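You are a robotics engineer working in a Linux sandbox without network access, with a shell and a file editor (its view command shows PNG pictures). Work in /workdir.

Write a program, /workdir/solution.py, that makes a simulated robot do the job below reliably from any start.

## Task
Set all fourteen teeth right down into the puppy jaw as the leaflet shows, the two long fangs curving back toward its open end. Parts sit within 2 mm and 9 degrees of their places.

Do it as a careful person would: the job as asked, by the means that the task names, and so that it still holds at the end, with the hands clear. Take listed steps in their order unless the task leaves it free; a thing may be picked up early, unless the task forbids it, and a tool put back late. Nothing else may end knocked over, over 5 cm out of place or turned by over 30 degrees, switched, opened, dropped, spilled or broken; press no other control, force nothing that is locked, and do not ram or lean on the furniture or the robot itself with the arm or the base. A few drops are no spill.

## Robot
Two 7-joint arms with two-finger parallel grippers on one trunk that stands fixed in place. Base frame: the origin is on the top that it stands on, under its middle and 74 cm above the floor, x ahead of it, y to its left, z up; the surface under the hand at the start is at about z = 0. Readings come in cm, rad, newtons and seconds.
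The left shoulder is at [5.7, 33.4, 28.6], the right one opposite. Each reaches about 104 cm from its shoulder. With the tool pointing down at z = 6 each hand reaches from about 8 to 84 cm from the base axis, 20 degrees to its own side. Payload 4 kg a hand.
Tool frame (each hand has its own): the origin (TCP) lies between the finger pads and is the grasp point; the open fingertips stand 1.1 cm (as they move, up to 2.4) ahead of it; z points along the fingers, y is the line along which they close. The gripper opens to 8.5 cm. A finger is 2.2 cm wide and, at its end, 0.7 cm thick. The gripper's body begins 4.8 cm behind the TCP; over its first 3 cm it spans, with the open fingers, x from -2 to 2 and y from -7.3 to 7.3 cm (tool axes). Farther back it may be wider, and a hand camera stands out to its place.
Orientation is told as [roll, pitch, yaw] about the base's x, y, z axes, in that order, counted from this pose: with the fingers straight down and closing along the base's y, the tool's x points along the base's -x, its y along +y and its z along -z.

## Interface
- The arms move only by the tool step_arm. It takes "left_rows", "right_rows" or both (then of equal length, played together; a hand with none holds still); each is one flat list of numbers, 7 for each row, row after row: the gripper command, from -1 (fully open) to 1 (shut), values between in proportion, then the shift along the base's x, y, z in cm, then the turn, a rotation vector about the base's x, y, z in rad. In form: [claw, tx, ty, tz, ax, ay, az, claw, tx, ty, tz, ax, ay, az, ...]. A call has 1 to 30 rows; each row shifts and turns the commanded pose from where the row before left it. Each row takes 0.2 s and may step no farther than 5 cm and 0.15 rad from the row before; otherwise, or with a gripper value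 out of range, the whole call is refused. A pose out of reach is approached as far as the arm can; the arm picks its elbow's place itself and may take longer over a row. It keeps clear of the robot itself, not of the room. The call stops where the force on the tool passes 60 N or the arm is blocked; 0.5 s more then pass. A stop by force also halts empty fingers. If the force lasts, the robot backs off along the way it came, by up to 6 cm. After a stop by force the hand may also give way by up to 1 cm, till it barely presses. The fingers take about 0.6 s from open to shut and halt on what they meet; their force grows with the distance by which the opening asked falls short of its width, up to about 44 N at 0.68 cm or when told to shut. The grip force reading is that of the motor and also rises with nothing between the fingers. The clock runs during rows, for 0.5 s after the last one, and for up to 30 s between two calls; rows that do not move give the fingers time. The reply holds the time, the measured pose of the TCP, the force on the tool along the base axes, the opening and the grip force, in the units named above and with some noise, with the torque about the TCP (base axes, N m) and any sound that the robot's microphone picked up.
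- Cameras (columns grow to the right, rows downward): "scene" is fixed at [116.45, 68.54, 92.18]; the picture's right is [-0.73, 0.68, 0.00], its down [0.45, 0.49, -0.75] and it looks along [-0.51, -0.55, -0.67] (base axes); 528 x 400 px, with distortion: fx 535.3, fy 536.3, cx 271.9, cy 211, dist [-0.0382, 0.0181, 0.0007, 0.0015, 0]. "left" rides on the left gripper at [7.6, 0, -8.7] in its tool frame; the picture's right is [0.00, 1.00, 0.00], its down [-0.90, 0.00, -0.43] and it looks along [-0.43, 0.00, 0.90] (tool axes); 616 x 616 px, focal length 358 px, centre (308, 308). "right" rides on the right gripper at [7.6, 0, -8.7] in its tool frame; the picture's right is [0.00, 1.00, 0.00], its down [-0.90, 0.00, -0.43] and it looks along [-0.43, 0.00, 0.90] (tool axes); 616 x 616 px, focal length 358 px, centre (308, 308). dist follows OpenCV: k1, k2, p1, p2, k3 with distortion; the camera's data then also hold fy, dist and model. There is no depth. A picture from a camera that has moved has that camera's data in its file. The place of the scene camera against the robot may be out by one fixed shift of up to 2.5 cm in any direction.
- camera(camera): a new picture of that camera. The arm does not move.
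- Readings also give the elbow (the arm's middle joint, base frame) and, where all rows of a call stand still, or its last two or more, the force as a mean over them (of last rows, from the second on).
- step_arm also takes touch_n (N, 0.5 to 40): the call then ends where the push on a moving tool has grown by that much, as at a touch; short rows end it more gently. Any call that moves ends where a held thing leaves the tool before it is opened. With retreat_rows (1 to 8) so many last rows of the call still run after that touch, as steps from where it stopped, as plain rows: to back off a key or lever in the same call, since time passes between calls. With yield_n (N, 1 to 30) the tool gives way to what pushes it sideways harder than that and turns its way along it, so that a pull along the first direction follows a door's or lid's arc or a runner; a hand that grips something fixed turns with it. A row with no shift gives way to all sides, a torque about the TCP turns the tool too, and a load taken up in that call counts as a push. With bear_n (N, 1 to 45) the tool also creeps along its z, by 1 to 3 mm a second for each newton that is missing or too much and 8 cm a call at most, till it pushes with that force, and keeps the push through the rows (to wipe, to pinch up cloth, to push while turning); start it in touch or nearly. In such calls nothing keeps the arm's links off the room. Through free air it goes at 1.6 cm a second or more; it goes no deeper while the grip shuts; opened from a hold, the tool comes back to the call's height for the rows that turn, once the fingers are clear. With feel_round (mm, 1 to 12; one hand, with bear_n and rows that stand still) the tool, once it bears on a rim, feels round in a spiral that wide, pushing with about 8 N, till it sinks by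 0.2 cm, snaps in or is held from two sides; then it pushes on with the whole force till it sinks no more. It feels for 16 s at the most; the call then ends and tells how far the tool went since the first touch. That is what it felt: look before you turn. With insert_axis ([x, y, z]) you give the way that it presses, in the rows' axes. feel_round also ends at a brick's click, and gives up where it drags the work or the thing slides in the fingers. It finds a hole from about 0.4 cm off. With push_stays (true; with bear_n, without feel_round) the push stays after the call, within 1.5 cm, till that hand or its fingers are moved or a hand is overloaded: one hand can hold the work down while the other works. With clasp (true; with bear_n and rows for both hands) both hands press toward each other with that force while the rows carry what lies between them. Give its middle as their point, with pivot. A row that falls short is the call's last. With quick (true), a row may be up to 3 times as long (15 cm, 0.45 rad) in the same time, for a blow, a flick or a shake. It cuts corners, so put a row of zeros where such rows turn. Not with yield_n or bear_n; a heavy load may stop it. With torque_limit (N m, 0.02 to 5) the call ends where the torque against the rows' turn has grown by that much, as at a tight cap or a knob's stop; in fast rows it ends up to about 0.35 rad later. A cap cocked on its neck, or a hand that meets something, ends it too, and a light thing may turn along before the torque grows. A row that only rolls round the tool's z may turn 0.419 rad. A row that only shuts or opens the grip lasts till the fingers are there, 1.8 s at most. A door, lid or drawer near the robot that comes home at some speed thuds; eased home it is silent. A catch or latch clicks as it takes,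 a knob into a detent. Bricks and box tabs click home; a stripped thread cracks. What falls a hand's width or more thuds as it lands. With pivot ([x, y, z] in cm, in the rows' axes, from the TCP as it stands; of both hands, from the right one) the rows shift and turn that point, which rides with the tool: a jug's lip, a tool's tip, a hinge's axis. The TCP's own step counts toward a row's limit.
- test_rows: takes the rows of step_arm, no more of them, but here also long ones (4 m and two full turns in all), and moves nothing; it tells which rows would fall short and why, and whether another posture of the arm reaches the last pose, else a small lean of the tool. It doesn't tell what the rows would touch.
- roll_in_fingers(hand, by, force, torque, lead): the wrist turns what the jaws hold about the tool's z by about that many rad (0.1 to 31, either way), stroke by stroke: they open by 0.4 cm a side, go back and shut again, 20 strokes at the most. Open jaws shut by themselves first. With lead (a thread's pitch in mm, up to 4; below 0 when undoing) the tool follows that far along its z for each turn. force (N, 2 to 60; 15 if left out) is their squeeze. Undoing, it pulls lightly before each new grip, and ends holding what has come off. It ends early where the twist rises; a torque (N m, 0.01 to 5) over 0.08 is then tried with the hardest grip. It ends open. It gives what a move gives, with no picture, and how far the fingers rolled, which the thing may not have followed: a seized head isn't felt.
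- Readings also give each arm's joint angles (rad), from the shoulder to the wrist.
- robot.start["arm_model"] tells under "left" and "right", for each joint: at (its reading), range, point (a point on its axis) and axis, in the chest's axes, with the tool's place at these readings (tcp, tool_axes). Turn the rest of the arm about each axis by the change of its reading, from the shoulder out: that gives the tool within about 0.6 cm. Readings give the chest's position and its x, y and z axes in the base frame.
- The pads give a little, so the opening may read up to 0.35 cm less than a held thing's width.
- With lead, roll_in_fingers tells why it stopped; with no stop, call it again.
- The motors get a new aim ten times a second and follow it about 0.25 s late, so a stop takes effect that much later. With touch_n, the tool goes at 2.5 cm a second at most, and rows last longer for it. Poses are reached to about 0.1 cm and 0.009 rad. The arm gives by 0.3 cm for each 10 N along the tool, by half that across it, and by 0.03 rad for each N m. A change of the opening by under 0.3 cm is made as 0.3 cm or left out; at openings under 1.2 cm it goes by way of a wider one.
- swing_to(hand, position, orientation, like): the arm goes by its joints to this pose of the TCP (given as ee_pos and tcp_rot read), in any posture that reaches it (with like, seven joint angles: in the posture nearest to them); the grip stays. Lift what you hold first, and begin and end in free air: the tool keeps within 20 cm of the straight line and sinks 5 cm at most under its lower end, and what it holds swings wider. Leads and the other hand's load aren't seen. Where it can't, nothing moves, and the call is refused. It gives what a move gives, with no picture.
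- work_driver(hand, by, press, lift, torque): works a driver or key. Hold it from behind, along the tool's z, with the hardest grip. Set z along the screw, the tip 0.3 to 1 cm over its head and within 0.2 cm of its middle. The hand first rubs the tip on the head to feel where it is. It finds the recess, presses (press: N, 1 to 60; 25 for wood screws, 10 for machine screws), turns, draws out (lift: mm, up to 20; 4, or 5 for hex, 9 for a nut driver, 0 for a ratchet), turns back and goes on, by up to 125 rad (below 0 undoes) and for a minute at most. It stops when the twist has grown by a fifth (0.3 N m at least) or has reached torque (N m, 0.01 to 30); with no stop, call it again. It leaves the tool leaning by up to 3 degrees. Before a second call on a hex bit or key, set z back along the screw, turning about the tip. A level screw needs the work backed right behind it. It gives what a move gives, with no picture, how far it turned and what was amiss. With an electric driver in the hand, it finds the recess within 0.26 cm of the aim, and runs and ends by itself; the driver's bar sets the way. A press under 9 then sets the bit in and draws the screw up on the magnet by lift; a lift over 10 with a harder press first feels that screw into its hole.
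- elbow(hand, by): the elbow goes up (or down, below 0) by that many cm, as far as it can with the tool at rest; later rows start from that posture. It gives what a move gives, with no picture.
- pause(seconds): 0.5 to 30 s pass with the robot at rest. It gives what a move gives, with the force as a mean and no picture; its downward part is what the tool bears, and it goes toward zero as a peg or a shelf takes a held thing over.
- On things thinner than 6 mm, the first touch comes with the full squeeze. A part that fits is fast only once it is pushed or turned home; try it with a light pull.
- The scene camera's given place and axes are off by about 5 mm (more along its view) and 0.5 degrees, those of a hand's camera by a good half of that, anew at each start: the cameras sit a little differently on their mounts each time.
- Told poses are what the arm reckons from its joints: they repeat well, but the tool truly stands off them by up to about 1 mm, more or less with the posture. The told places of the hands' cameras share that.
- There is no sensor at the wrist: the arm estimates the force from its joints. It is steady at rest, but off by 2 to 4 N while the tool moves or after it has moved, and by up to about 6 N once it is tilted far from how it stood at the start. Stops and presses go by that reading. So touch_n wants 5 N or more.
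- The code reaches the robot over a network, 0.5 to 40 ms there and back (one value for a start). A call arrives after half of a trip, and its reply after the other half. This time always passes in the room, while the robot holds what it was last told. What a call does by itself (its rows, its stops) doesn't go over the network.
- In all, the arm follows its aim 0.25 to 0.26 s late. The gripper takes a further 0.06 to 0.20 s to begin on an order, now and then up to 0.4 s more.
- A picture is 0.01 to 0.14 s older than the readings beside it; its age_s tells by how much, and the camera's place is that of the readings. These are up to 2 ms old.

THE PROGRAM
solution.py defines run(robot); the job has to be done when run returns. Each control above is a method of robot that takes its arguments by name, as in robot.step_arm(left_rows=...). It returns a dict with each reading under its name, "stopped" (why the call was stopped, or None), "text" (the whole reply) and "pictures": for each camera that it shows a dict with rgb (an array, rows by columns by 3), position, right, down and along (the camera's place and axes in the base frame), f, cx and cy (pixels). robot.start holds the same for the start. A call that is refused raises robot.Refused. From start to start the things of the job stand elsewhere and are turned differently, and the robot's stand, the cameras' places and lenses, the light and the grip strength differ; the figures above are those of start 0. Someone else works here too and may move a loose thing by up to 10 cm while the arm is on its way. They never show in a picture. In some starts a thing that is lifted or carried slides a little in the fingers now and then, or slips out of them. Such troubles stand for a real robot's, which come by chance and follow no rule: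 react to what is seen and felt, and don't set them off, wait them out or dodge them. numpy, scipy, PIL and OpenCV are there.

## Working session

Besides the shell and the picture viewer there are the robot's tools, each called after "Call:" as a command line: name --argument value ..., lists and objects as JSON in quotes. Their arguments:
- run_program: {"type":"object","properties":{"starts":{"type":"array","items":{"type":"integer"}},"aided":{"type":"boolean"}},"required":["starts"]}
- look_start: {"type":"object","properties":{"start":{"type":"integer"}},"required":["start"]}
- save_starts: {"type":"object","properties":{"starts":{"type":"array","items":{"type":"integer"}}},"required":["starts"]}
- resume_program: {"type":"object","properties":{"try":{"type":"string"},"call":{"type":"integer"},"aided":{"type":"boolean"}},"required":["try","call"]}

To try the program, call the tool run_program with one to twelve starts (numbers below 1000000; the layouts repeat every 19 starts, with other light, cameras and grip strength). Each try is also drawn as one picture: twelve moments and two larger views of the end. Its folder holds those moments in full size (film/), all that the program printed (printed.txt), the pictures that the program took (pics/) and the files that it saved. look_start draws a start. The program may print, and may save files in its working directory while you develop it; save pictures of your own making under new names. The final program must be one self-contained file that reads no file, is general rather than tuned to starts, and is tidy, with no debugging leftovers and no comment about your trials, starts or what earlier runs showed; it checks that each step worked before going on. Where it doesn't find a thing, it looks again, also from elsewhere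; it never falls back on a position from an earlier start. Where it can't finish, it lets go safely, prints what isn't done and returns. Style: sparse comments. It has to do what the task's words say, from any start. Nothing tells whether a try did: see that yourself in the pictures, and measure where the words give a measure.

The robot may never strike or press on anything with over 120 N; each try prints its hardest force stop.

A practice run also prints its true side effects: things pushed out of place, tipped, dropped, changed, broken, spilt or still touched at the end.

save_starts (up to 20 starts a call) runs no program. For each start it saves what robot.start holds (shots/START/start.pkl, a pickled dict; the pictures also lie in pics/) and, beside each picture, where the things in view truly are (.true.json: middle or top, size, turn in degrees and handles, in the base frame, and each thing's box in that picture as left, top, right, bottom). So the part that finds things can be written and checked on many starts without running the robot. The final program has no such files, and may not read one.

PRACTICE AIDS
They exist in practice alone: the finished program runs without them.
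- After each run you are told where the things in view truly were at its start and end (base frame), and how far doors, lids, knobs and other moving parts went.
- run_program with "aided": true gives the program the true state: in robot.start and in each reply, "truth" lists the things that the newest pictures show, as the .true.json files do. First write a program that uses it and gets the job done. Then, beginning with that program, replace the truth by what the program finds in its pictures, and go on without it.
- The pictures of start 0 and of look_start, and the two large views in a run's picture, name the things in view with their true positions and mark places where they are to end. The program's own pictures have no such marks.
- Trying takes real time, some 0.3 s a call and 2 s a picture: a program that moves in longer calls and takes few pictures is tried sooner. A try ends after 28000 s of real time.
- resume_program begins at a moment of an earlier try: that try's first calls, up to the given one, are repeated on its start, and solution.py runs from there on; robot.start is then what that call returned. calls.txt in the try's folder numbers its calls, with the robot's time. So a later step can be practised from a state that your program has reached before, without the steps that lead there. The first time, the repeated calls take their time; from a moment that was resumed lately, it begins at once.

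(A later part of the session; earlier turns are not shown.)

Call:
run_program --starts '[1000,1001,1002,1003,1004,1005,1006,1007,1008,1009]'

```text
start 1000: the program ran to its end; ended at 552 s after 369 calls; force stops 0; side effects: none; picture: runs/023_start1000/film.png
truly, at the start (base frame, cm): puppy jaw middle [50.6, 7.6, 2.2], turned 90.0 degrees; incisor tooth middle [45.9, -23.8, 2.6], turned 91.0 degrees; incisor tooth middle [38.2, -11.9, 2.6], turned 91.0 degrees; incisor tooth middle [53.3, -17.6, 2.6], turned 91.0 degrees; canine tooth middle [38.2, -17.9, 4.1], turned 91.0 degrees; small cheek tooth middle [53.4, -23.6, 2.6], turned 91.0 degrees; medium cheek tooth middle [45.7, -11.8, 2.8], turned 91.0 degrees; large cheek tooth middle [45.8, -17.8, 2.9], turned 91.0 degrees; incisor tooth middle [55.6, 27.4, 2.6], turned 86.0 degrees; incisor tooth middle [48.6, 33.9, 2.6], turned 86.0 degrees; incisor tooth middle [41.5, 40.5, 2.6], turned 86.0 degrees; canine tooth middle [56.3, 39.4, 4.1], turned 86.0 degrees; small cheek tooth middle [40.7, 28.5, 2.6], turned 86.0 degrees; medium cheek tooth middle [56.0, 33.4, 2.8], turned 86.0 degrees; large cheek tooth middle [49.0, 39.9, 2.9], turned 86.0 degrees; puppy jaw parts tray middle [45.8, -17.8, 0.8], turned 91.0 degrees
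truly, at the end (base frame, cm): puppy jaw middle [50.6, 7.6, 2.2], turned 90.0 degrees; incisor tooth middle [59.7, 11.5, 4.7], turned 90.0 degrees; incisor tooth middle [59.7, 3.7, 4.7], turned 90.0 degrees; incisor tooth middle [60.2, 5.3, 4.7], turned 90.0 degrees; canine tooth middle [57.0, 2.0, 5.8], turned 90.0 degrees; small cheek tooth middle [52.5, 2.1, 4.7], turned 90.0 degrees; medium cheek tooth middle [48.6, 1.5, 4.9], turned 89.0 degrees; large cheek tooth middle [43.7, 0.8, 5.0], turned 90.0 degrees; incisor tooth middle [60.5, 6.9, 4.7], turned 90.0 degrees; incisor tooth middle [60.5, 8.4, 4.7], turned 90.0 degrees; incisor tooth middle [60.2, 10.0, 4.7], turned 90.0 degrees; canine tooth middle [57.0, 13.2, 5.8], turned 90.0 degrees; small cheek tooth middle [52.6, 13.1, 4.7], turned 90.0 degrees; medium cheek tooth middle [48.6, 13.7, 4.9], turned 90.0 degrees; large cheek tooth middle [43.7, 14.4, 5.0], turned 90.0 degrees; teal t-shirt middle [46.6, -54.6, 4.6], its own corners (two of the hem, then the upper outer ends) [[50.9, -44.8, 0.2], [49.0, -48.0, 0.1], [42.6, -45.0, 3.0], [44.1, -45.0, 0.4]], the middle of its top edge [44.5, -60.5, 7.9], 13% lying open

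start 1001: the program ran to its end; ended at 580 s after 375 calls; force stops 0; side effects: none; picture: runs/023_start1001/film.png
truly, at the start (base frame, cm): puppy jaw middle [50.7, 5.2, 2.2], turned 104.0 degrees; incisor tooth middle [47.7, -26.8, 2.6], turned 95.0 degrees; incisor tooth middle [39.2, -15.4, 2.6], turned 95.0 degrees; incisor tooth middle [54.7, -20.2, 2.6], turned 95.0 degrees; canine tooth middle [39.5, -21.4, 4.1], turned 95.0 degrees; small cheek tooth middle [55.2, -26.1, 2.6], turned 95.0 degrees; medium cheek tooth middle [46.7, -14.8, 2.8], turned 95.0 degrees; large cheek tooth middle [47.2, -20.8, 2.9], turned 95.0 degrees; incisor tooth middle [56.5, 28.0, 2.6], turned 98.0 degrees; incisor tooth middle [48.2, 32.9, 2.6], turned 98.0 degrees; incisor tooth middle [39.9, 37.7, 2.6], turned 98.0 degrees; canine tooth middle [54.6, 39.9, 4.1], turned 98.0 degrees; small cheek tooth middle [41.6, 25.9, 2.6], turned 98.0 degrees; medium cheek tooth middle [55.6, 34.0, 2.8], turned 98.0 degrees; large cheek tooth middle [47.3, 38.8, 2.9], turned 98.0 degrees; puppy jaw parts tray middle [48.2, 32.9, 0.8], turned 98.0 degrees
truly, at the end (base frame, cm): puppy jaw middle [50.7, 5.2, 2.2], turned 104.0 degrees; incisor tooth middle [60.5, 3.7, 4.7], turned 104.0 degrees; incisor tooth middle [59.5, 9.9, 4.7], turned 104.0 degrees; incisor tooth middle [60.7, 5.4, 4.7], turned 105.0 degrees; canine tooth middle [58.4, 1.4, 5.8], turned 104.0 degrees; small cheek tooth middle [54.0, 0.4, 4.7], turned 105.0 degrees; medium cheek tooth middle [50.3, -1.2, 4.9], turned 104.0 degrees; large cheek tooth middle [45.7, -3.0, 5.0], turned 104.0 degrees; incisor tooth middle [58.6, 11.2, 4.7], turned 104.0 degrees; incisor tooth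 middle [60.2, 8.4, 4.7], turned 104.0 degrees; incisor tooth middle [60.5, 6.9, 4.7], turned 104.0 degrees; canine tooth middle [55.6, 12.2, 5.8], turned 104.0 degrees; small cheek tooth middle [51.4, 11.0, 4.7], turned 104.0 degrees; medium cheek tooth middle [47.3, 10.6, 4.9], turned 104.0 degrees; large cheek tooth middle [42.3, 10.1, 5.0], turned 104.0 degrees; teal t-shirt middle [46.6, -54.6, 4.6], its own corners (two of the hem, then the upper outer ends) [[50.9, -44.8, 0.2], [49.0, -48.0, 0.1], [42.6, -45.0, 3.0], [44.1, -45.0, 0.4]], the middle of its top edge [44.5, -60.5, 7.9], 13% lying open

start 1002: the program ran to its end; ended at 564 s after 376 calls; force stops 0; side effects: none; picture: runs/023_start1002/film.png
truly, at the start (base frame, cm): puppy jaw middle [46.9, 6.5, 2.2], turned 100.0 degrees; incisor tooth middle [49.6, -25.7, 2.6], turned 97.0 degrees; incisor tooth middle [40.8, -14.6, 2.6], turned 97.0 degrees; incisor tooth middle [56.4, -18.8, 2.6], turned 97.0 degrees; canine tooth middle [41.3, -20.6, 4.1], turned 97.0 degrees; small cheek tooth middle [57.1, -24.8, 2.6], turned 97.0 degrees; medium cheek tooth middle [48.3, -13.7, 2.8], turned 97.0 degrees; large cheek tooth middle [48.9, -19.7, 2.9], turned 97.0 degrees; incisor tooth middle [51.1, 25.6, 2.6], turned 81.0 degrees; incisor tooth middle [44.7, 32.7, 2.6], turned 81.0 degrees; incisor tooth middle [38.3, 39.9, 2.6], turned 81.0 degrees; canine tooth middle [52.9, 37.4, 4.1], turned 81.0 degrees; small cheek tooth middle [36.3, 28.0, 2.6], turned 81.0 degrees; medium cheek tooth middle [52.1, 31.5, 2.8], turned 81.0 degrees; large cheek tooth middle [45.7, 38.6, 2.9], turned 81.0 degrees; puppy jaw leaflet middle [20.7, -3.1, 13.3], turned 90.0 degrees
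truly, at the end (base frame, cm): puppy jaw middle [46.9, 6.5, 2.2], turned 100.0 degrees; incisor tooth middle [55.2, 12.0, 4.7], turned 100.0 degrees; incisor tooth middle [56.5, 4.3, 4.7], turned 101.0 degrees; incisor tooth middle [56.8, 5.9, 4.7], turned 100.0 degrees; canine tooth middle [54.3, 2.1, 5.8], turned 100.0 degrees; small cheek tooth middle [49.9, 1.5, 4.7], turned 101.0 degrees; medium cheek tooth middle [46.0, 0.1, 4.9], turned 100.0 degrees; large cheek tooth middle [41.4, -1.4, 5.0], turned 100.0 degrees; incisor tooth middle [56.8, 7.5, 4.7], turned 100.0 degrees; incisor tooth middle [56.5, 9.0, 4.7], turned 100.0 degrees; incisor tooth middle [56.0, 10.5, 4.7], turned 100.0 degrees; canine tooth middle [52.2, 13.1, 5.8], turned 100.0 degrees; small cheek tooth middle [47.9, 12.2, 4.7], turned 100.0 degrees; medium cheek tooth middle [43.8, 12.1, 4.9], turned 100.0 degrees; large cheek tooth middle [38.9, 12.0, 5.0], turned 101.0 degrees; teal t-shirt middle [46.6, -54.6, 4.6], its own corners (two of the hem, then the upper outer ends) [[50.9, -44.8, 0.2], [49.0, -48.0, 0.1], [42.6, -45.0, 3.0], [44.1, -45.0, 0.4]], the middle of its top edge [44.5, -60.5, 7.9], 13% lying open

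start 1003: the program ran to its end; ended at 566 s after 375 calls; force stops 0; side effects: none; picture: runs/023_start1003/film.png
truly, at the start (base frame, cm): puppy jaw middle [47.9, -4.3, 2.2], turned 92.0 degrees; incisor tooth middle [44.6, -34.9, 2.6], turned 84.0 degrees; incisor tooth middle [38.4, -22.2, 2.6], turned 84.0 degrees; incisor tooth middle [52.7, -29.8, 2.6], turned 84.0 degrees; canine tooth middle [37.6, -28.1, 4.1], turned 84.0 degrees; small cheek tooth middle [52.0, -35.7, 2.6], turned 84.0 degrees; medium cheek tooth middle [45.9, -23.0, 2.8], turned 84.0 degrees; large cheek tooth middle [45.2, -29.0, 2.9], turned 84.0 degrees; incisor tooth middle [54.9, 14.2, 2.6], turned 77.0 degrees; incisor tooth middle [48.9, 21.6, 2.6], turned 77.0 degrees; incisor tooth middle [42.9, 29.1, 2.6], turned 77.0 degrees; canine tooth middle [57.4, 25.9, 4.1], turned 77.0 degrees; small cheek tooth middle [40.3, 17.4, 2.6], turned 77.0 degrees; medium cheek tooth middle [56.2, 20.0, 2.8], turned 77.0 degrees; large cheek tooth middle [50.2, 27.5, 2.9], turned 77.0 degrees; puppy jaw parts tray middle [45.2, -29.0, 0.8], turned 84.0 degrees
truly, at the end (base frame, cm): puppy jaw middle [47.9, -4.3, 2.2], turned 92.0 degrees; incisor tooth middle [57.7, -6.2, 4.7], turned 92.0 degrees; incisor tooth middle [57.8, -3.1, 4.7], turned 92.0 degrees; incisor tooth middle [57.9, -4.7, 4.7], turned 92.0 degrees; canine tooth middle [54.6, -9.7, 5.8], turned 92.0 degrees; small cheek tooth middle [50.2, -9.7, 4.7], turned 92.0 degrees; medium cheek tooth middle [46.2, -10.5, 4.9], turned 92.0 degrees; large cheek tooth middle [41.3, -11.4, 5.0], turned 93.0 degrees; incisor tooth middle [56.9, 0.0, 4.7], turned 93.0 degrees; incisor tooth middle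 [57.5, -1.5, 4.7], turned 92.0 degrees; incisor tooth middle [57.2, -7.9, 4.7], turned 93.0 degrees; canine tooth middle [54.2, 1.5, 5.8], turned 93.0 degrees; small cheek tooth middle [49.7, 1.3, 4.7], turned 93.0 degrees; medium cheek tooth middle [45.7, 1.7, 4.9], turned 93.0 degrees; large cheek tooth middle [40.8, 2.1, 5.0], turned 93.0 degrees; teal t-shirt middle [46.6, -64.6, 4.6], its own corners (two of the hem, then the upper outer ends) [[50.9, -54.8, 0.2], [49.0, -58.0, 0.1], [42.6, -55.0, 3.0], [44.1, -55.0, 0.4]], the middle of its top edge [44.5, -70.5, 7.9], 13% lying open

start 1004: the program ran to its end; ended at 553 s after 371 calls; force stops 0; side effects: none; picture: runs/023_start1004/film.png
truly, at the start (base frame, cm): puppy jaw middle [46.0, -3.7, 2.2], turned 100.0 degrees; incisor tooth middle [47.9, -33.7, 2.6], turned 89.0 degrees; incisor tooth middle [40.7, -21.6, 2.6], turned 89.0 degrees; incisor tooth middle [55.6, -27.9, 2.6], turned 89.0 degrees; canine tooth middle [40.4, -27.6, 4.1], turned 89.0 degrees; small cheek tooth middle [55.4, -33.9, 2.6], turned 89.0 degrees; medium cheek tooth middle [48.2, -21.7, 2.8], turned 89.0 degrees; large cheek tooth middle [48.1, -27.7, 2.9], turned 89.0 degrees; incisor tooth middle [55.7, 14.0, 2.6], turned 89.0 degrees; incisor tooth middle [48.3, 20.1, 2.6], turned 89.0 degrees; incisor tooth middle [40.8, 26.2, 2.6], turned 89.0 degrees; canine tooth middle [55.7, 26.0, 4.1], turned 89.0 degrees; small cheek tooth middle [40.7, 14.2, 2.6], turned 89.0 degrees; medium cheek tooth middle [55.8, 20.0, 2.8], turned 89.0 degrees; large cheek tooth middle [48.3, 26.1, 2.9], turned 89.0 degrees; puppy jaw parts tray middle [48.1, -27.7, 0.8], turned 89.0 degrees
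truly, at the end (base frame, cm): puppy jaw middle [46.0, -3.7, 2.2], turned 100.0 degrees; incisor tooth middle [55.9, -2.7, 4.7], turned 99.0 degrees; incisor tooth middle [55.7, -6.0, 4.7], turned 99.0 degrees; incisor tooth middle [55.9, -4.3, 4.7], turned 99.0 degrees; canine tooth middle [53.3, -8.1, 5.8], turned 99.0 degrees; small cheek tooth middle [49.0, -8.8, 4.7], turned 99.0 degrees; medium cheek tooth middle [45.1, -10.0, 4.9], turned 100.0 degrees; large cheek tooth middle [40.4, -11.5, 5.0], turned 99.0 degrees; incisor tooth middle [55.7, -1.2, 4.7], turned 99.0 degrees; incisor tooth middle [55.1, 0.3, 4.7], turned 99.0 degrees; incisor tooth middle [54.3, 1.7, 4.7], turned 99.0 degrees; canine tooth middle [51.4, 2.9, 5.8], turned 100.0 degrees; small cheek tooth middle [47.1, 2.1, 4.7], turned 99.0 degrees; medium cheek tooth middle [43.0, 2.0, 4.9], turned 100.0 degrees; large cheek tooth middle [38.1, 1.9, 5.0], turned 99.0 degrees; teal t-shirt middle [46.6, -64.6, 4.6], its own corners (two of the hem, then the upper outer ends) [[50.9, -54.8, 0.2], [49.0, -58.0, 0.1], [42.6, -55.0, 3.0], [44.1, -55.0, 0.4]], the middle of its top edge [44.5, -70.5, 7.9], 13% lying open

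start 1005: the program ran to its end; ended at 568 s after 389 calls; force stops 0; side effects: none; picture: runs/023_start1005/film.png
truly, at the start (base frame, cm): puppy jaw middle [45.3, -3.9, 2.2], turned 73.0 degrees; incisor tooth middle [48.4, -37.1, 2.6], turned 85.0 degrees; incisor tooth middle [42.0, -24.4, 2.6], turned 85.0 degrees; incisor tooth middle [56.4, -31.8, 2.6], turned 85.0 degrees; canine tooth middle [41.3, -30.4, 4.1], turned 85.0 degrees; small cheek tooth middle [55.8, -37.7, 2.6], turned 85.0 degrees; medium cheek tooth middle [49.4, -25.1, 2.8], turned 85.0 degrees; large cheek tooth middle [48.9, -31.1, 2.9], turned 85.0 degrees; incisor tooth middle [57.8, 18.4, 2.6], turned 95.0 degrees; incisor tooth middle [49.9, 23.8, 2.6], turned 95.0 degrees; incisor tooth middle [41.9, 29.2, 2.6], turned 95.0 degrees; canine tooth middle [56.7, 30.4, 4.1], turned 95.0 degrees; small cheek tooth middle [42.9, 17.2, 2.6], turned 95.0 degrees; medium cheek tooth middle [57.3, 24.4, 2.8], turned 95.0 degrees; large cheek tooth middle [49.4, 29.8, 2.9], turned 95.0 degrees; puppy jaw parts tray middle [48.9, -31.1, 0.8], turned 85.0 degrees
truly, at the end (base frame, cm): puppy jaw middle [45.3, -3.9, 2.2], turned 73.0 degrees; incisor tooth middle [54.6, -7.6, 4.7], turned 73.0 degrees; incisor tooth middle [52.9, -10.3, 4.7], turned 73.0 degrees; incisor tooth middle [53.9, -9.0, 4.7], turned 72.0 degrees; canine tooth middle [49.8, -11.2, 5.8], turned 73.0 degrees; small cheek tooth middle [45.6, -9.8, 4.7], turned 73.0 degrees; medium cheek tooth middle [41.6, -9.2, 4.9], turned 73.0 degrees; large cheek tooth middle [36.7, -8.4, 5.0], turned 73.0 degrees; incisor tooth middle [55.0, -6.2, 4.7], turned 73.0 degrees; incisor tooth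 middle [55.3, -4.5, 4.7], turned 72.0 degrees; incisor tooth middle [55.1, -2.9, 4.7], turned 73.0 degrees; canine tooth middle [53.1, -0.5, 5.8], turned 72.0 degrees; small cheek tooth middle [48.9, 0.7, 4.7], turned 73.0 degrees; medium cheek tooth middle [45.2, 2.5, 4.9], turned 73.0 degrees; large cheek tooth middle [40.8, 4.6, 5.0], turned 74.0 degrees; teal t-shirt middle [46.6, -64.6, 4.6], its own corners (two of the hem, then the upper outer ends) [[50.9, -54.8, 0.2], [49.0, -58.0, 0.1], [42.6, -55.0, 3.0], [44.1, -55.0, 0.4]], the middle of its top edge [44.5, -70.5, 7.9], 13% lying open

start 1006: the program ran to its end; ended at 533 s after 370 calls; force stops 0; side effects: none; picture: runs/023_start1006/film.png
truly, at the start (base frame, cm): puppy jaw middle [45.3, 6.7, 2.2], turned 81.0 degrees; incisor tooth middle [44.9, -25.6, 2.6], turned 89.0 degrees; incisor tooth middle [37.6, -13.4, 2.6], turned 89.0 degrees; incisor tooth middle [52.5, -19.7, 2.6], turned 89.0 degrees; canine tooth middle [37.3, -19.4, 4.1], turned 89.0 degrees; small cheek tooth middle [52.4, -25.7, 2.6], turned 89.0 degrees; medium cheek tooth middle [45.1, -13.6, 2.8], turned 89.0 degrees; large cheek tooth middle [45.0, -19.6, 2.9], turned 89.0 degrees; incisor tooth middle [54.5, 30.4, 2.6], turned 93.0 degrees; incisor tooth middle [46.7, 36.0, 2.6], turned 93.0 degrees; incisor tooth middle [38.9, 41.6, 2.6], turned 93.0 degrees; canine tooth middle [53.7, 42.4, 4.1], turned 93.0 degrees; small cheek tooth middle [39.6, 29.6, 2.6], turned 93.0 degrees; medium cheek tooth middle [54.2, 36.4, 2.8], turned 93.0 degrees; large cheek tooth middle [46.4, 42.0, 2.9], turned 93.0 degrees; puppy jaw parts tray middle [46.7, 36.0, 0.8], turned 93.0 degrees
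truly, at the end (base frame, cm): puppy jaw middle [45.3, 6.7, 2.2], turned 81.0 degrees; incisor tooth middle [54.9, 4.4, 4.7], turned 81.0 degrees; incisor tooth middle [53.7, 1.5, 4.7], turned 81.0 degrees; incisor tooth middle [54.4, 2.9, 4.7], turned 81.0 degrees; canine tooth middle [50.8, 0.1, 5.8], turned 81.0 degrees; small cheek tooth middle [46.4, 1.0, 4.7], turned 81.0 degrees; medium cheek tooth middle [42.3, 1.0, 4.9], turned 81.0 degrees; large cheek tooth middle [37.4, 1.1, 5.0], turned 80.0 degrees; incisor tooth middle [55.2, 5.9, 4.7], turned 81.0 degrees; incisor tooth middle [55.2, 7.5, 4.7], turned 81.0 degrees; incisor tooth middle [54.9, 9.1, 4.7], turned 81.0 degrees; canine tooth middle [52.5, 11.2, 5.8], turned 81.0 degrees; small cheek tooth middle [48.1, 11.8, 4.7], turned 81.0 degrees; medium cheek tooth middle [44.3, 13.1, 4.9], turned 81.0 degrees; large cheek tooth middle [39.5, 14.5, 5.0], turned 81.0 degrees; teal t-shirt middle [46.6, -54.6, 4.6], its own corners (two of the hem, then the upper outer ends) [[50.9, -44.8, 0.2], [49.0, -48.0, 0.1], [42.6, -45.0, 3.0], [44.1, -45.0, 0.4]], the middle of its top edge [44.5, -60.5, 7.9], 13% lying open

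start 1007: the program ran to its end; ended at 524 s after 367 calls; force stops 0; side effects: none; picture: runs/023_start1007/film.png
truly, at the start (base frame, cm): puppy jaw middle [48.8, 6.3, 2.2], turned 85.0 degrees; incisor tooth middle [46.1, -24.8, 2.6], turned 92.0 degrees; incisor tooth middle [38.1, -13.1, 2.6], turned 92.0 degrees; incisor tooth middle [53.3, -18.5, 2.6], turned 92.0 degrees; canine tooth middle [38.2, -19.1, 4.1], turned 92.0 degrees; small cheek tooth middle [53.6, -24.5, 2.6], turned 92.0 degrees; medium cheek tooth middle [45.6, -12.8, 2.8], turned 92.0 degrees; large cheek tooth middle [45.8, -18.8, 2.9], turned 92.0 degrees; incisor tooth middle [56.7, 25.3, 2.6], turned 93.0 degrees; incisor tooth middle [48.8, 30.8, 2.6], turned 93.0 degrees; incisor tooth middle [41.0, 36.4, 2.6], turned 93.0 degrees; canine tooth middle [55.8, 37.3, 4.1], turned 93.0 degrees; small cheek tooth middle [41.7, 24.4, 2.6], turned 93.0 degrees; medium cheek tooth middle [56.3, 31.3, 2.8], turned 93.0 degrees; large cheek tooth middle [48.4, 36.8, 2.9], turned 93.0 degrees; puppy jaw parts tray middle [48.8, 30.8, 0.8], turned 93.0 degrees
truly, at the end (base frame, cm): puppy jaw middle [48.8, 6.3, 2.2], turned 85.0 degrees; incisor tooth middle [58.2, 9.3, 4.7], turned 85.0 degrees; incisor tooth middle [57.6, 1.6, 4.7], turned 85.0 degrees; incisor tooth middle [58.2, 3.1, 4.7], turned 85.0 degrees; canine tooth middle [54.7, 0.1, 5.8], turned 85.0 degrees; small cheek tooth middle [50.4, 0.6, 4.7], turned 85.0 degrees; medium cheek tooth middle [46.3, 0.4, 4.9], turned 85.0 degrees; large cheek tooth middle [41.4, 0.1, 5.0], turned 84.0 degrees; incisor tooth middle [58.6, 4.6, 4.7], turned 85.0 degrees; incisor tooth middle [58.8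, 6.2, 4.7], turned 85.0 degrees; incisor tooth middle [58.7, 7.7, 4.7], turned 85.0 degrees; canine tooth middle [55.7, 11.3, 5.8], turned 85.0 degrees; small cheek tooth middle [51.3, 11.5, 4.7], turned 85.0 degrees; medium cheek tooth middle [47.4, 12.5, 4.9], turned 85.0 degrees; large cheek tooth middle [42.6, 13.6, 5.0], turned 85.0 degrees; teal t-shirt middle [46.6, -54.6, 4.6], its own corners (two of the hem, then the upper outer ends) [[50.9, -44.8, 0.2], [49.0, -48.0, 0.1], [42.6, -45.0, 3.0], [44.1, -45.0, 0.4]], the middle of its top edge [44.5, -60.5, 7.9], 13% lying open

start 1008: the program ran to its end; ended at 567 s after 375 calls; force stops 0; side effects: none; picture: runs/023_start1008/film.png
truly, at the start (base frame, cm): puppy jaw middle [52.1, -5.4, 2.2], turned 91.0 degrees; incisor tooth middle [49.7, -36.9, 2.6], turned 91.0 degrees; incisor tooth middle [41.9, -25.1, 2.6], turned 91.0 degrees; incisor tooth middle [57.0, -30.7, 2.6], turned 91.0 degrees; canine tooth middle [41.9, -31.1, 4.1], turned 91.0 degrees; small cheek tooth middle [57.2, -36.7, 2.6], turned 91.0 degrees; medium cheek tooth middle [49.4, -24.9, 2.8], turned 91.0 degrees; large cheek tooth middle [49.5, -30.9, 2.9], turned 91.0 degrees; incisor tooth middle [50.2, 12.6, 2.6], turned 66.0 degrees; incisor tooth middle [45.8, 21.1, 2.6], turned 66.0 degrees; incisor tooth middle [41.3, 29.6, 2.6], turned 66.0 degrees; canine tooth middle [54.9, 23.6, 4.1], turned 66.0 degrees; small cheek tooth middle [36.5, 18.6, 2.6], turned 66.0 degrees; medium cheek tooth middle [52.7, 18.0, 2.8], turned 66.0 degrees; large cheek tooth middle [48.2, 26.6, 2.9], turned 66.0 degrees; puppy jaw parts tray middle [45.8, 21.1, 0.8], turned 66.0 degrees
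truly, at the end (base frame, cm): puppy jaw middle [52.1, -5.4, 2.2], turned 91.0 degrees; incisor tooth middle [62.0, -4.4, 4.7], turned 91.0 degrees; incisor tooth middle [61.3, -9.1, 4.7], turned 92.0 degrees; incisor tooth middle [61.8, -7.5, 4.7], turned 92.0 degrees; canine tooth middle [58.7, -10.8, 5.8], turned 91.0 degrees; small cheek tooth middle [54.2, -10.8, 4.7], turned 92.0 degrees; medium cheek tooth middle [50.3, -11.5, 4.9], turned 91.0 degrees; large cheek tooth middle [45.4, -12.3, 5.0], turned 91.0 degrees; incisor tooth middle [62.1, -5.9, 4.7], turned 91.0 degrees; incisor tooth middle [61.7, -2.8, 4.7], turned 92.0 degrees; incisor tooth middle [61.2, -1.3, 4.7], turned 91.0 degrees; canine tooth middle [58.4, 0.4, 5.8], turned 91.0 degrees; small cheek tooth middle [54.0, 0.2, 4.7], turned 91.0 degrees; medium cheek tooth middle [50.0, 0.7, 4.9], turned 91.0 degrees; large cheek tooth middle [45.1, 1.3, 5.0], turned 90.0 degrees; teal t-shirt middle [46.6, -64.6, 4.6], its own corners (two of the hem, then the upper outer ends) [[50.9, -54.8, 0.2], [49.0, -58.0, 0.1], [42.6, -55.0, 3.0], [44.1, -55.0, 0.4]], the middle of its top edge [44.5, -70.5, 7.9], 13% lying open

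start 1009: the program ran to its end; ended at 534 s after 370 calls; force stops 0; side effects: none; picture: runs/023_start1009/film.png
truly, at the start (base frame, cm): puppy jaw middle [43.2, 3.3, 2.2], turned 90.0 degrees; incisor tooth middle [46.4, -25.6, 2.6], turned 85.0 degrees; incisor tooth middle [39.9, -13.1, 2.6], turned 85.0 degrees; incisor tooth middle [54.3, -20.3, 2.6], turned 85.0 degrees; canine tooth middle [39.2, -19.0, 4.1], turned 85.0 degrees; small cheek tooth middle [53.8, -26.3, 2.6], turned 85.0 degrees; medium cheek tooth middle [47.4, -13.7, 2.8], turned 85.0 degrees; large cheek tooth middle [46.9, -19.7, 2.9], turned 85.0 degrees; incisor tooth middle [53.8, 29.7, 2.6], turned 93.0 degrees; incisor tooth middle [46.0, 35.3, 2.6], turned 93.0 degrees; incisor tooth middle [38.2, 40.9, 2.6], turned 93.0 degrees; canine tooth middle [53.0, 41.6, 4.1], turned 93.0 degrees; small cheek tooth middle [38.8, 28.9, 2.6], turned 93.0 degrees; medium cheek tooth middle [53.5, 35.6, 2.8], turned 93.0 degrees; large cheek tooth middle [45.7, 41.2, 2.9], turned 93.0 degrees; puppy jaw leaflet middle [17.6, 0.3, 13.3], turned 86.0 degrees
truly, at the end (base frame, cm): puppy jaw middle [43.2, 3.3, 2.2], turned 90.0 degrees; incisor tooth middle [53.1, 2.6, 4.7], turned 90.0 degrees; incisor tooth middle [52.3, -0.6, 4.7], turned 90.0 degrees; incisor tooth middle [52.9, 1.0, 4.7], turned 90.0 degrees; canine tooth middle [49.7, -2.3, 5.8], turned 90.0 degrees; small cheek tooth middle [45.2, -2.2, 4.7], turned 90.0 degrees; medium cheek tooth middle [41.3, -2.8, 4.9], turned 90.0 degrees; large cheek tooth middle [36.3, -3.5, 5.0], turned 90.0 degrees; incisor tooth middle [53.1, 4.1, 4.7], turned 90.0 degrees; incisor tooth middle [52.9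, 5.7, 4.7], turned 90.0 degrees; incisor tooth middle [52.3, 7.2, 4.7], turned 90.0 degrees; canine tooth middle [49.6, 8.9, 5.8], turned 90.0 degrees; small cheek tooth middle [45.2, 8.8, 4.7], turned 90.0 degrees; medium cheek tooth middle [41.2, 9.3, 4.9], turned 90.0 degrees; large cheek tooth middle [36.3, 10.1, 5.0], turned 90.0 degrees; teal t-shirt middle [46.6, -54.6, 4.6], its own corners (two of the hem, then the upper outer ends) [[50.9, -44.8, 0.2], [49.0, -48.0, 0.1], [42.6, -45.0, 3.0], [44.1, -45.0, 0.4]], the middle of its top edge [44.5, -60.5, 7.9], 13% lying open
```

```bash
cd /workdir && ls runs/023_start1009 runs/023_start1009/film | head -40; cat runs/023_start100*/printed.txt | head; grep -il "thud\|fell\|slip" runs/023_start100*/calls.txt; head -5 runs/023_start1009/calls.txt | cut -c1-300
```

```text
runs/023_start1009:
calls.txt
film
film.png
pics
printed.txt
solution.py

runs/023_start1009/film:
00_0s.png
01_19s.png
02_45s.png
03_80s.png
04_107s.png
05_137s.png
06_173s.png
07_217s.png
08_274s.png
09_363s.png
10_449s.png
11_534s.png
1 1.6 s step_arm
2 3.1 s step_arm
3 8.2 s step_arm
4 13.3 s step_arm
5 13.4 s camera
```

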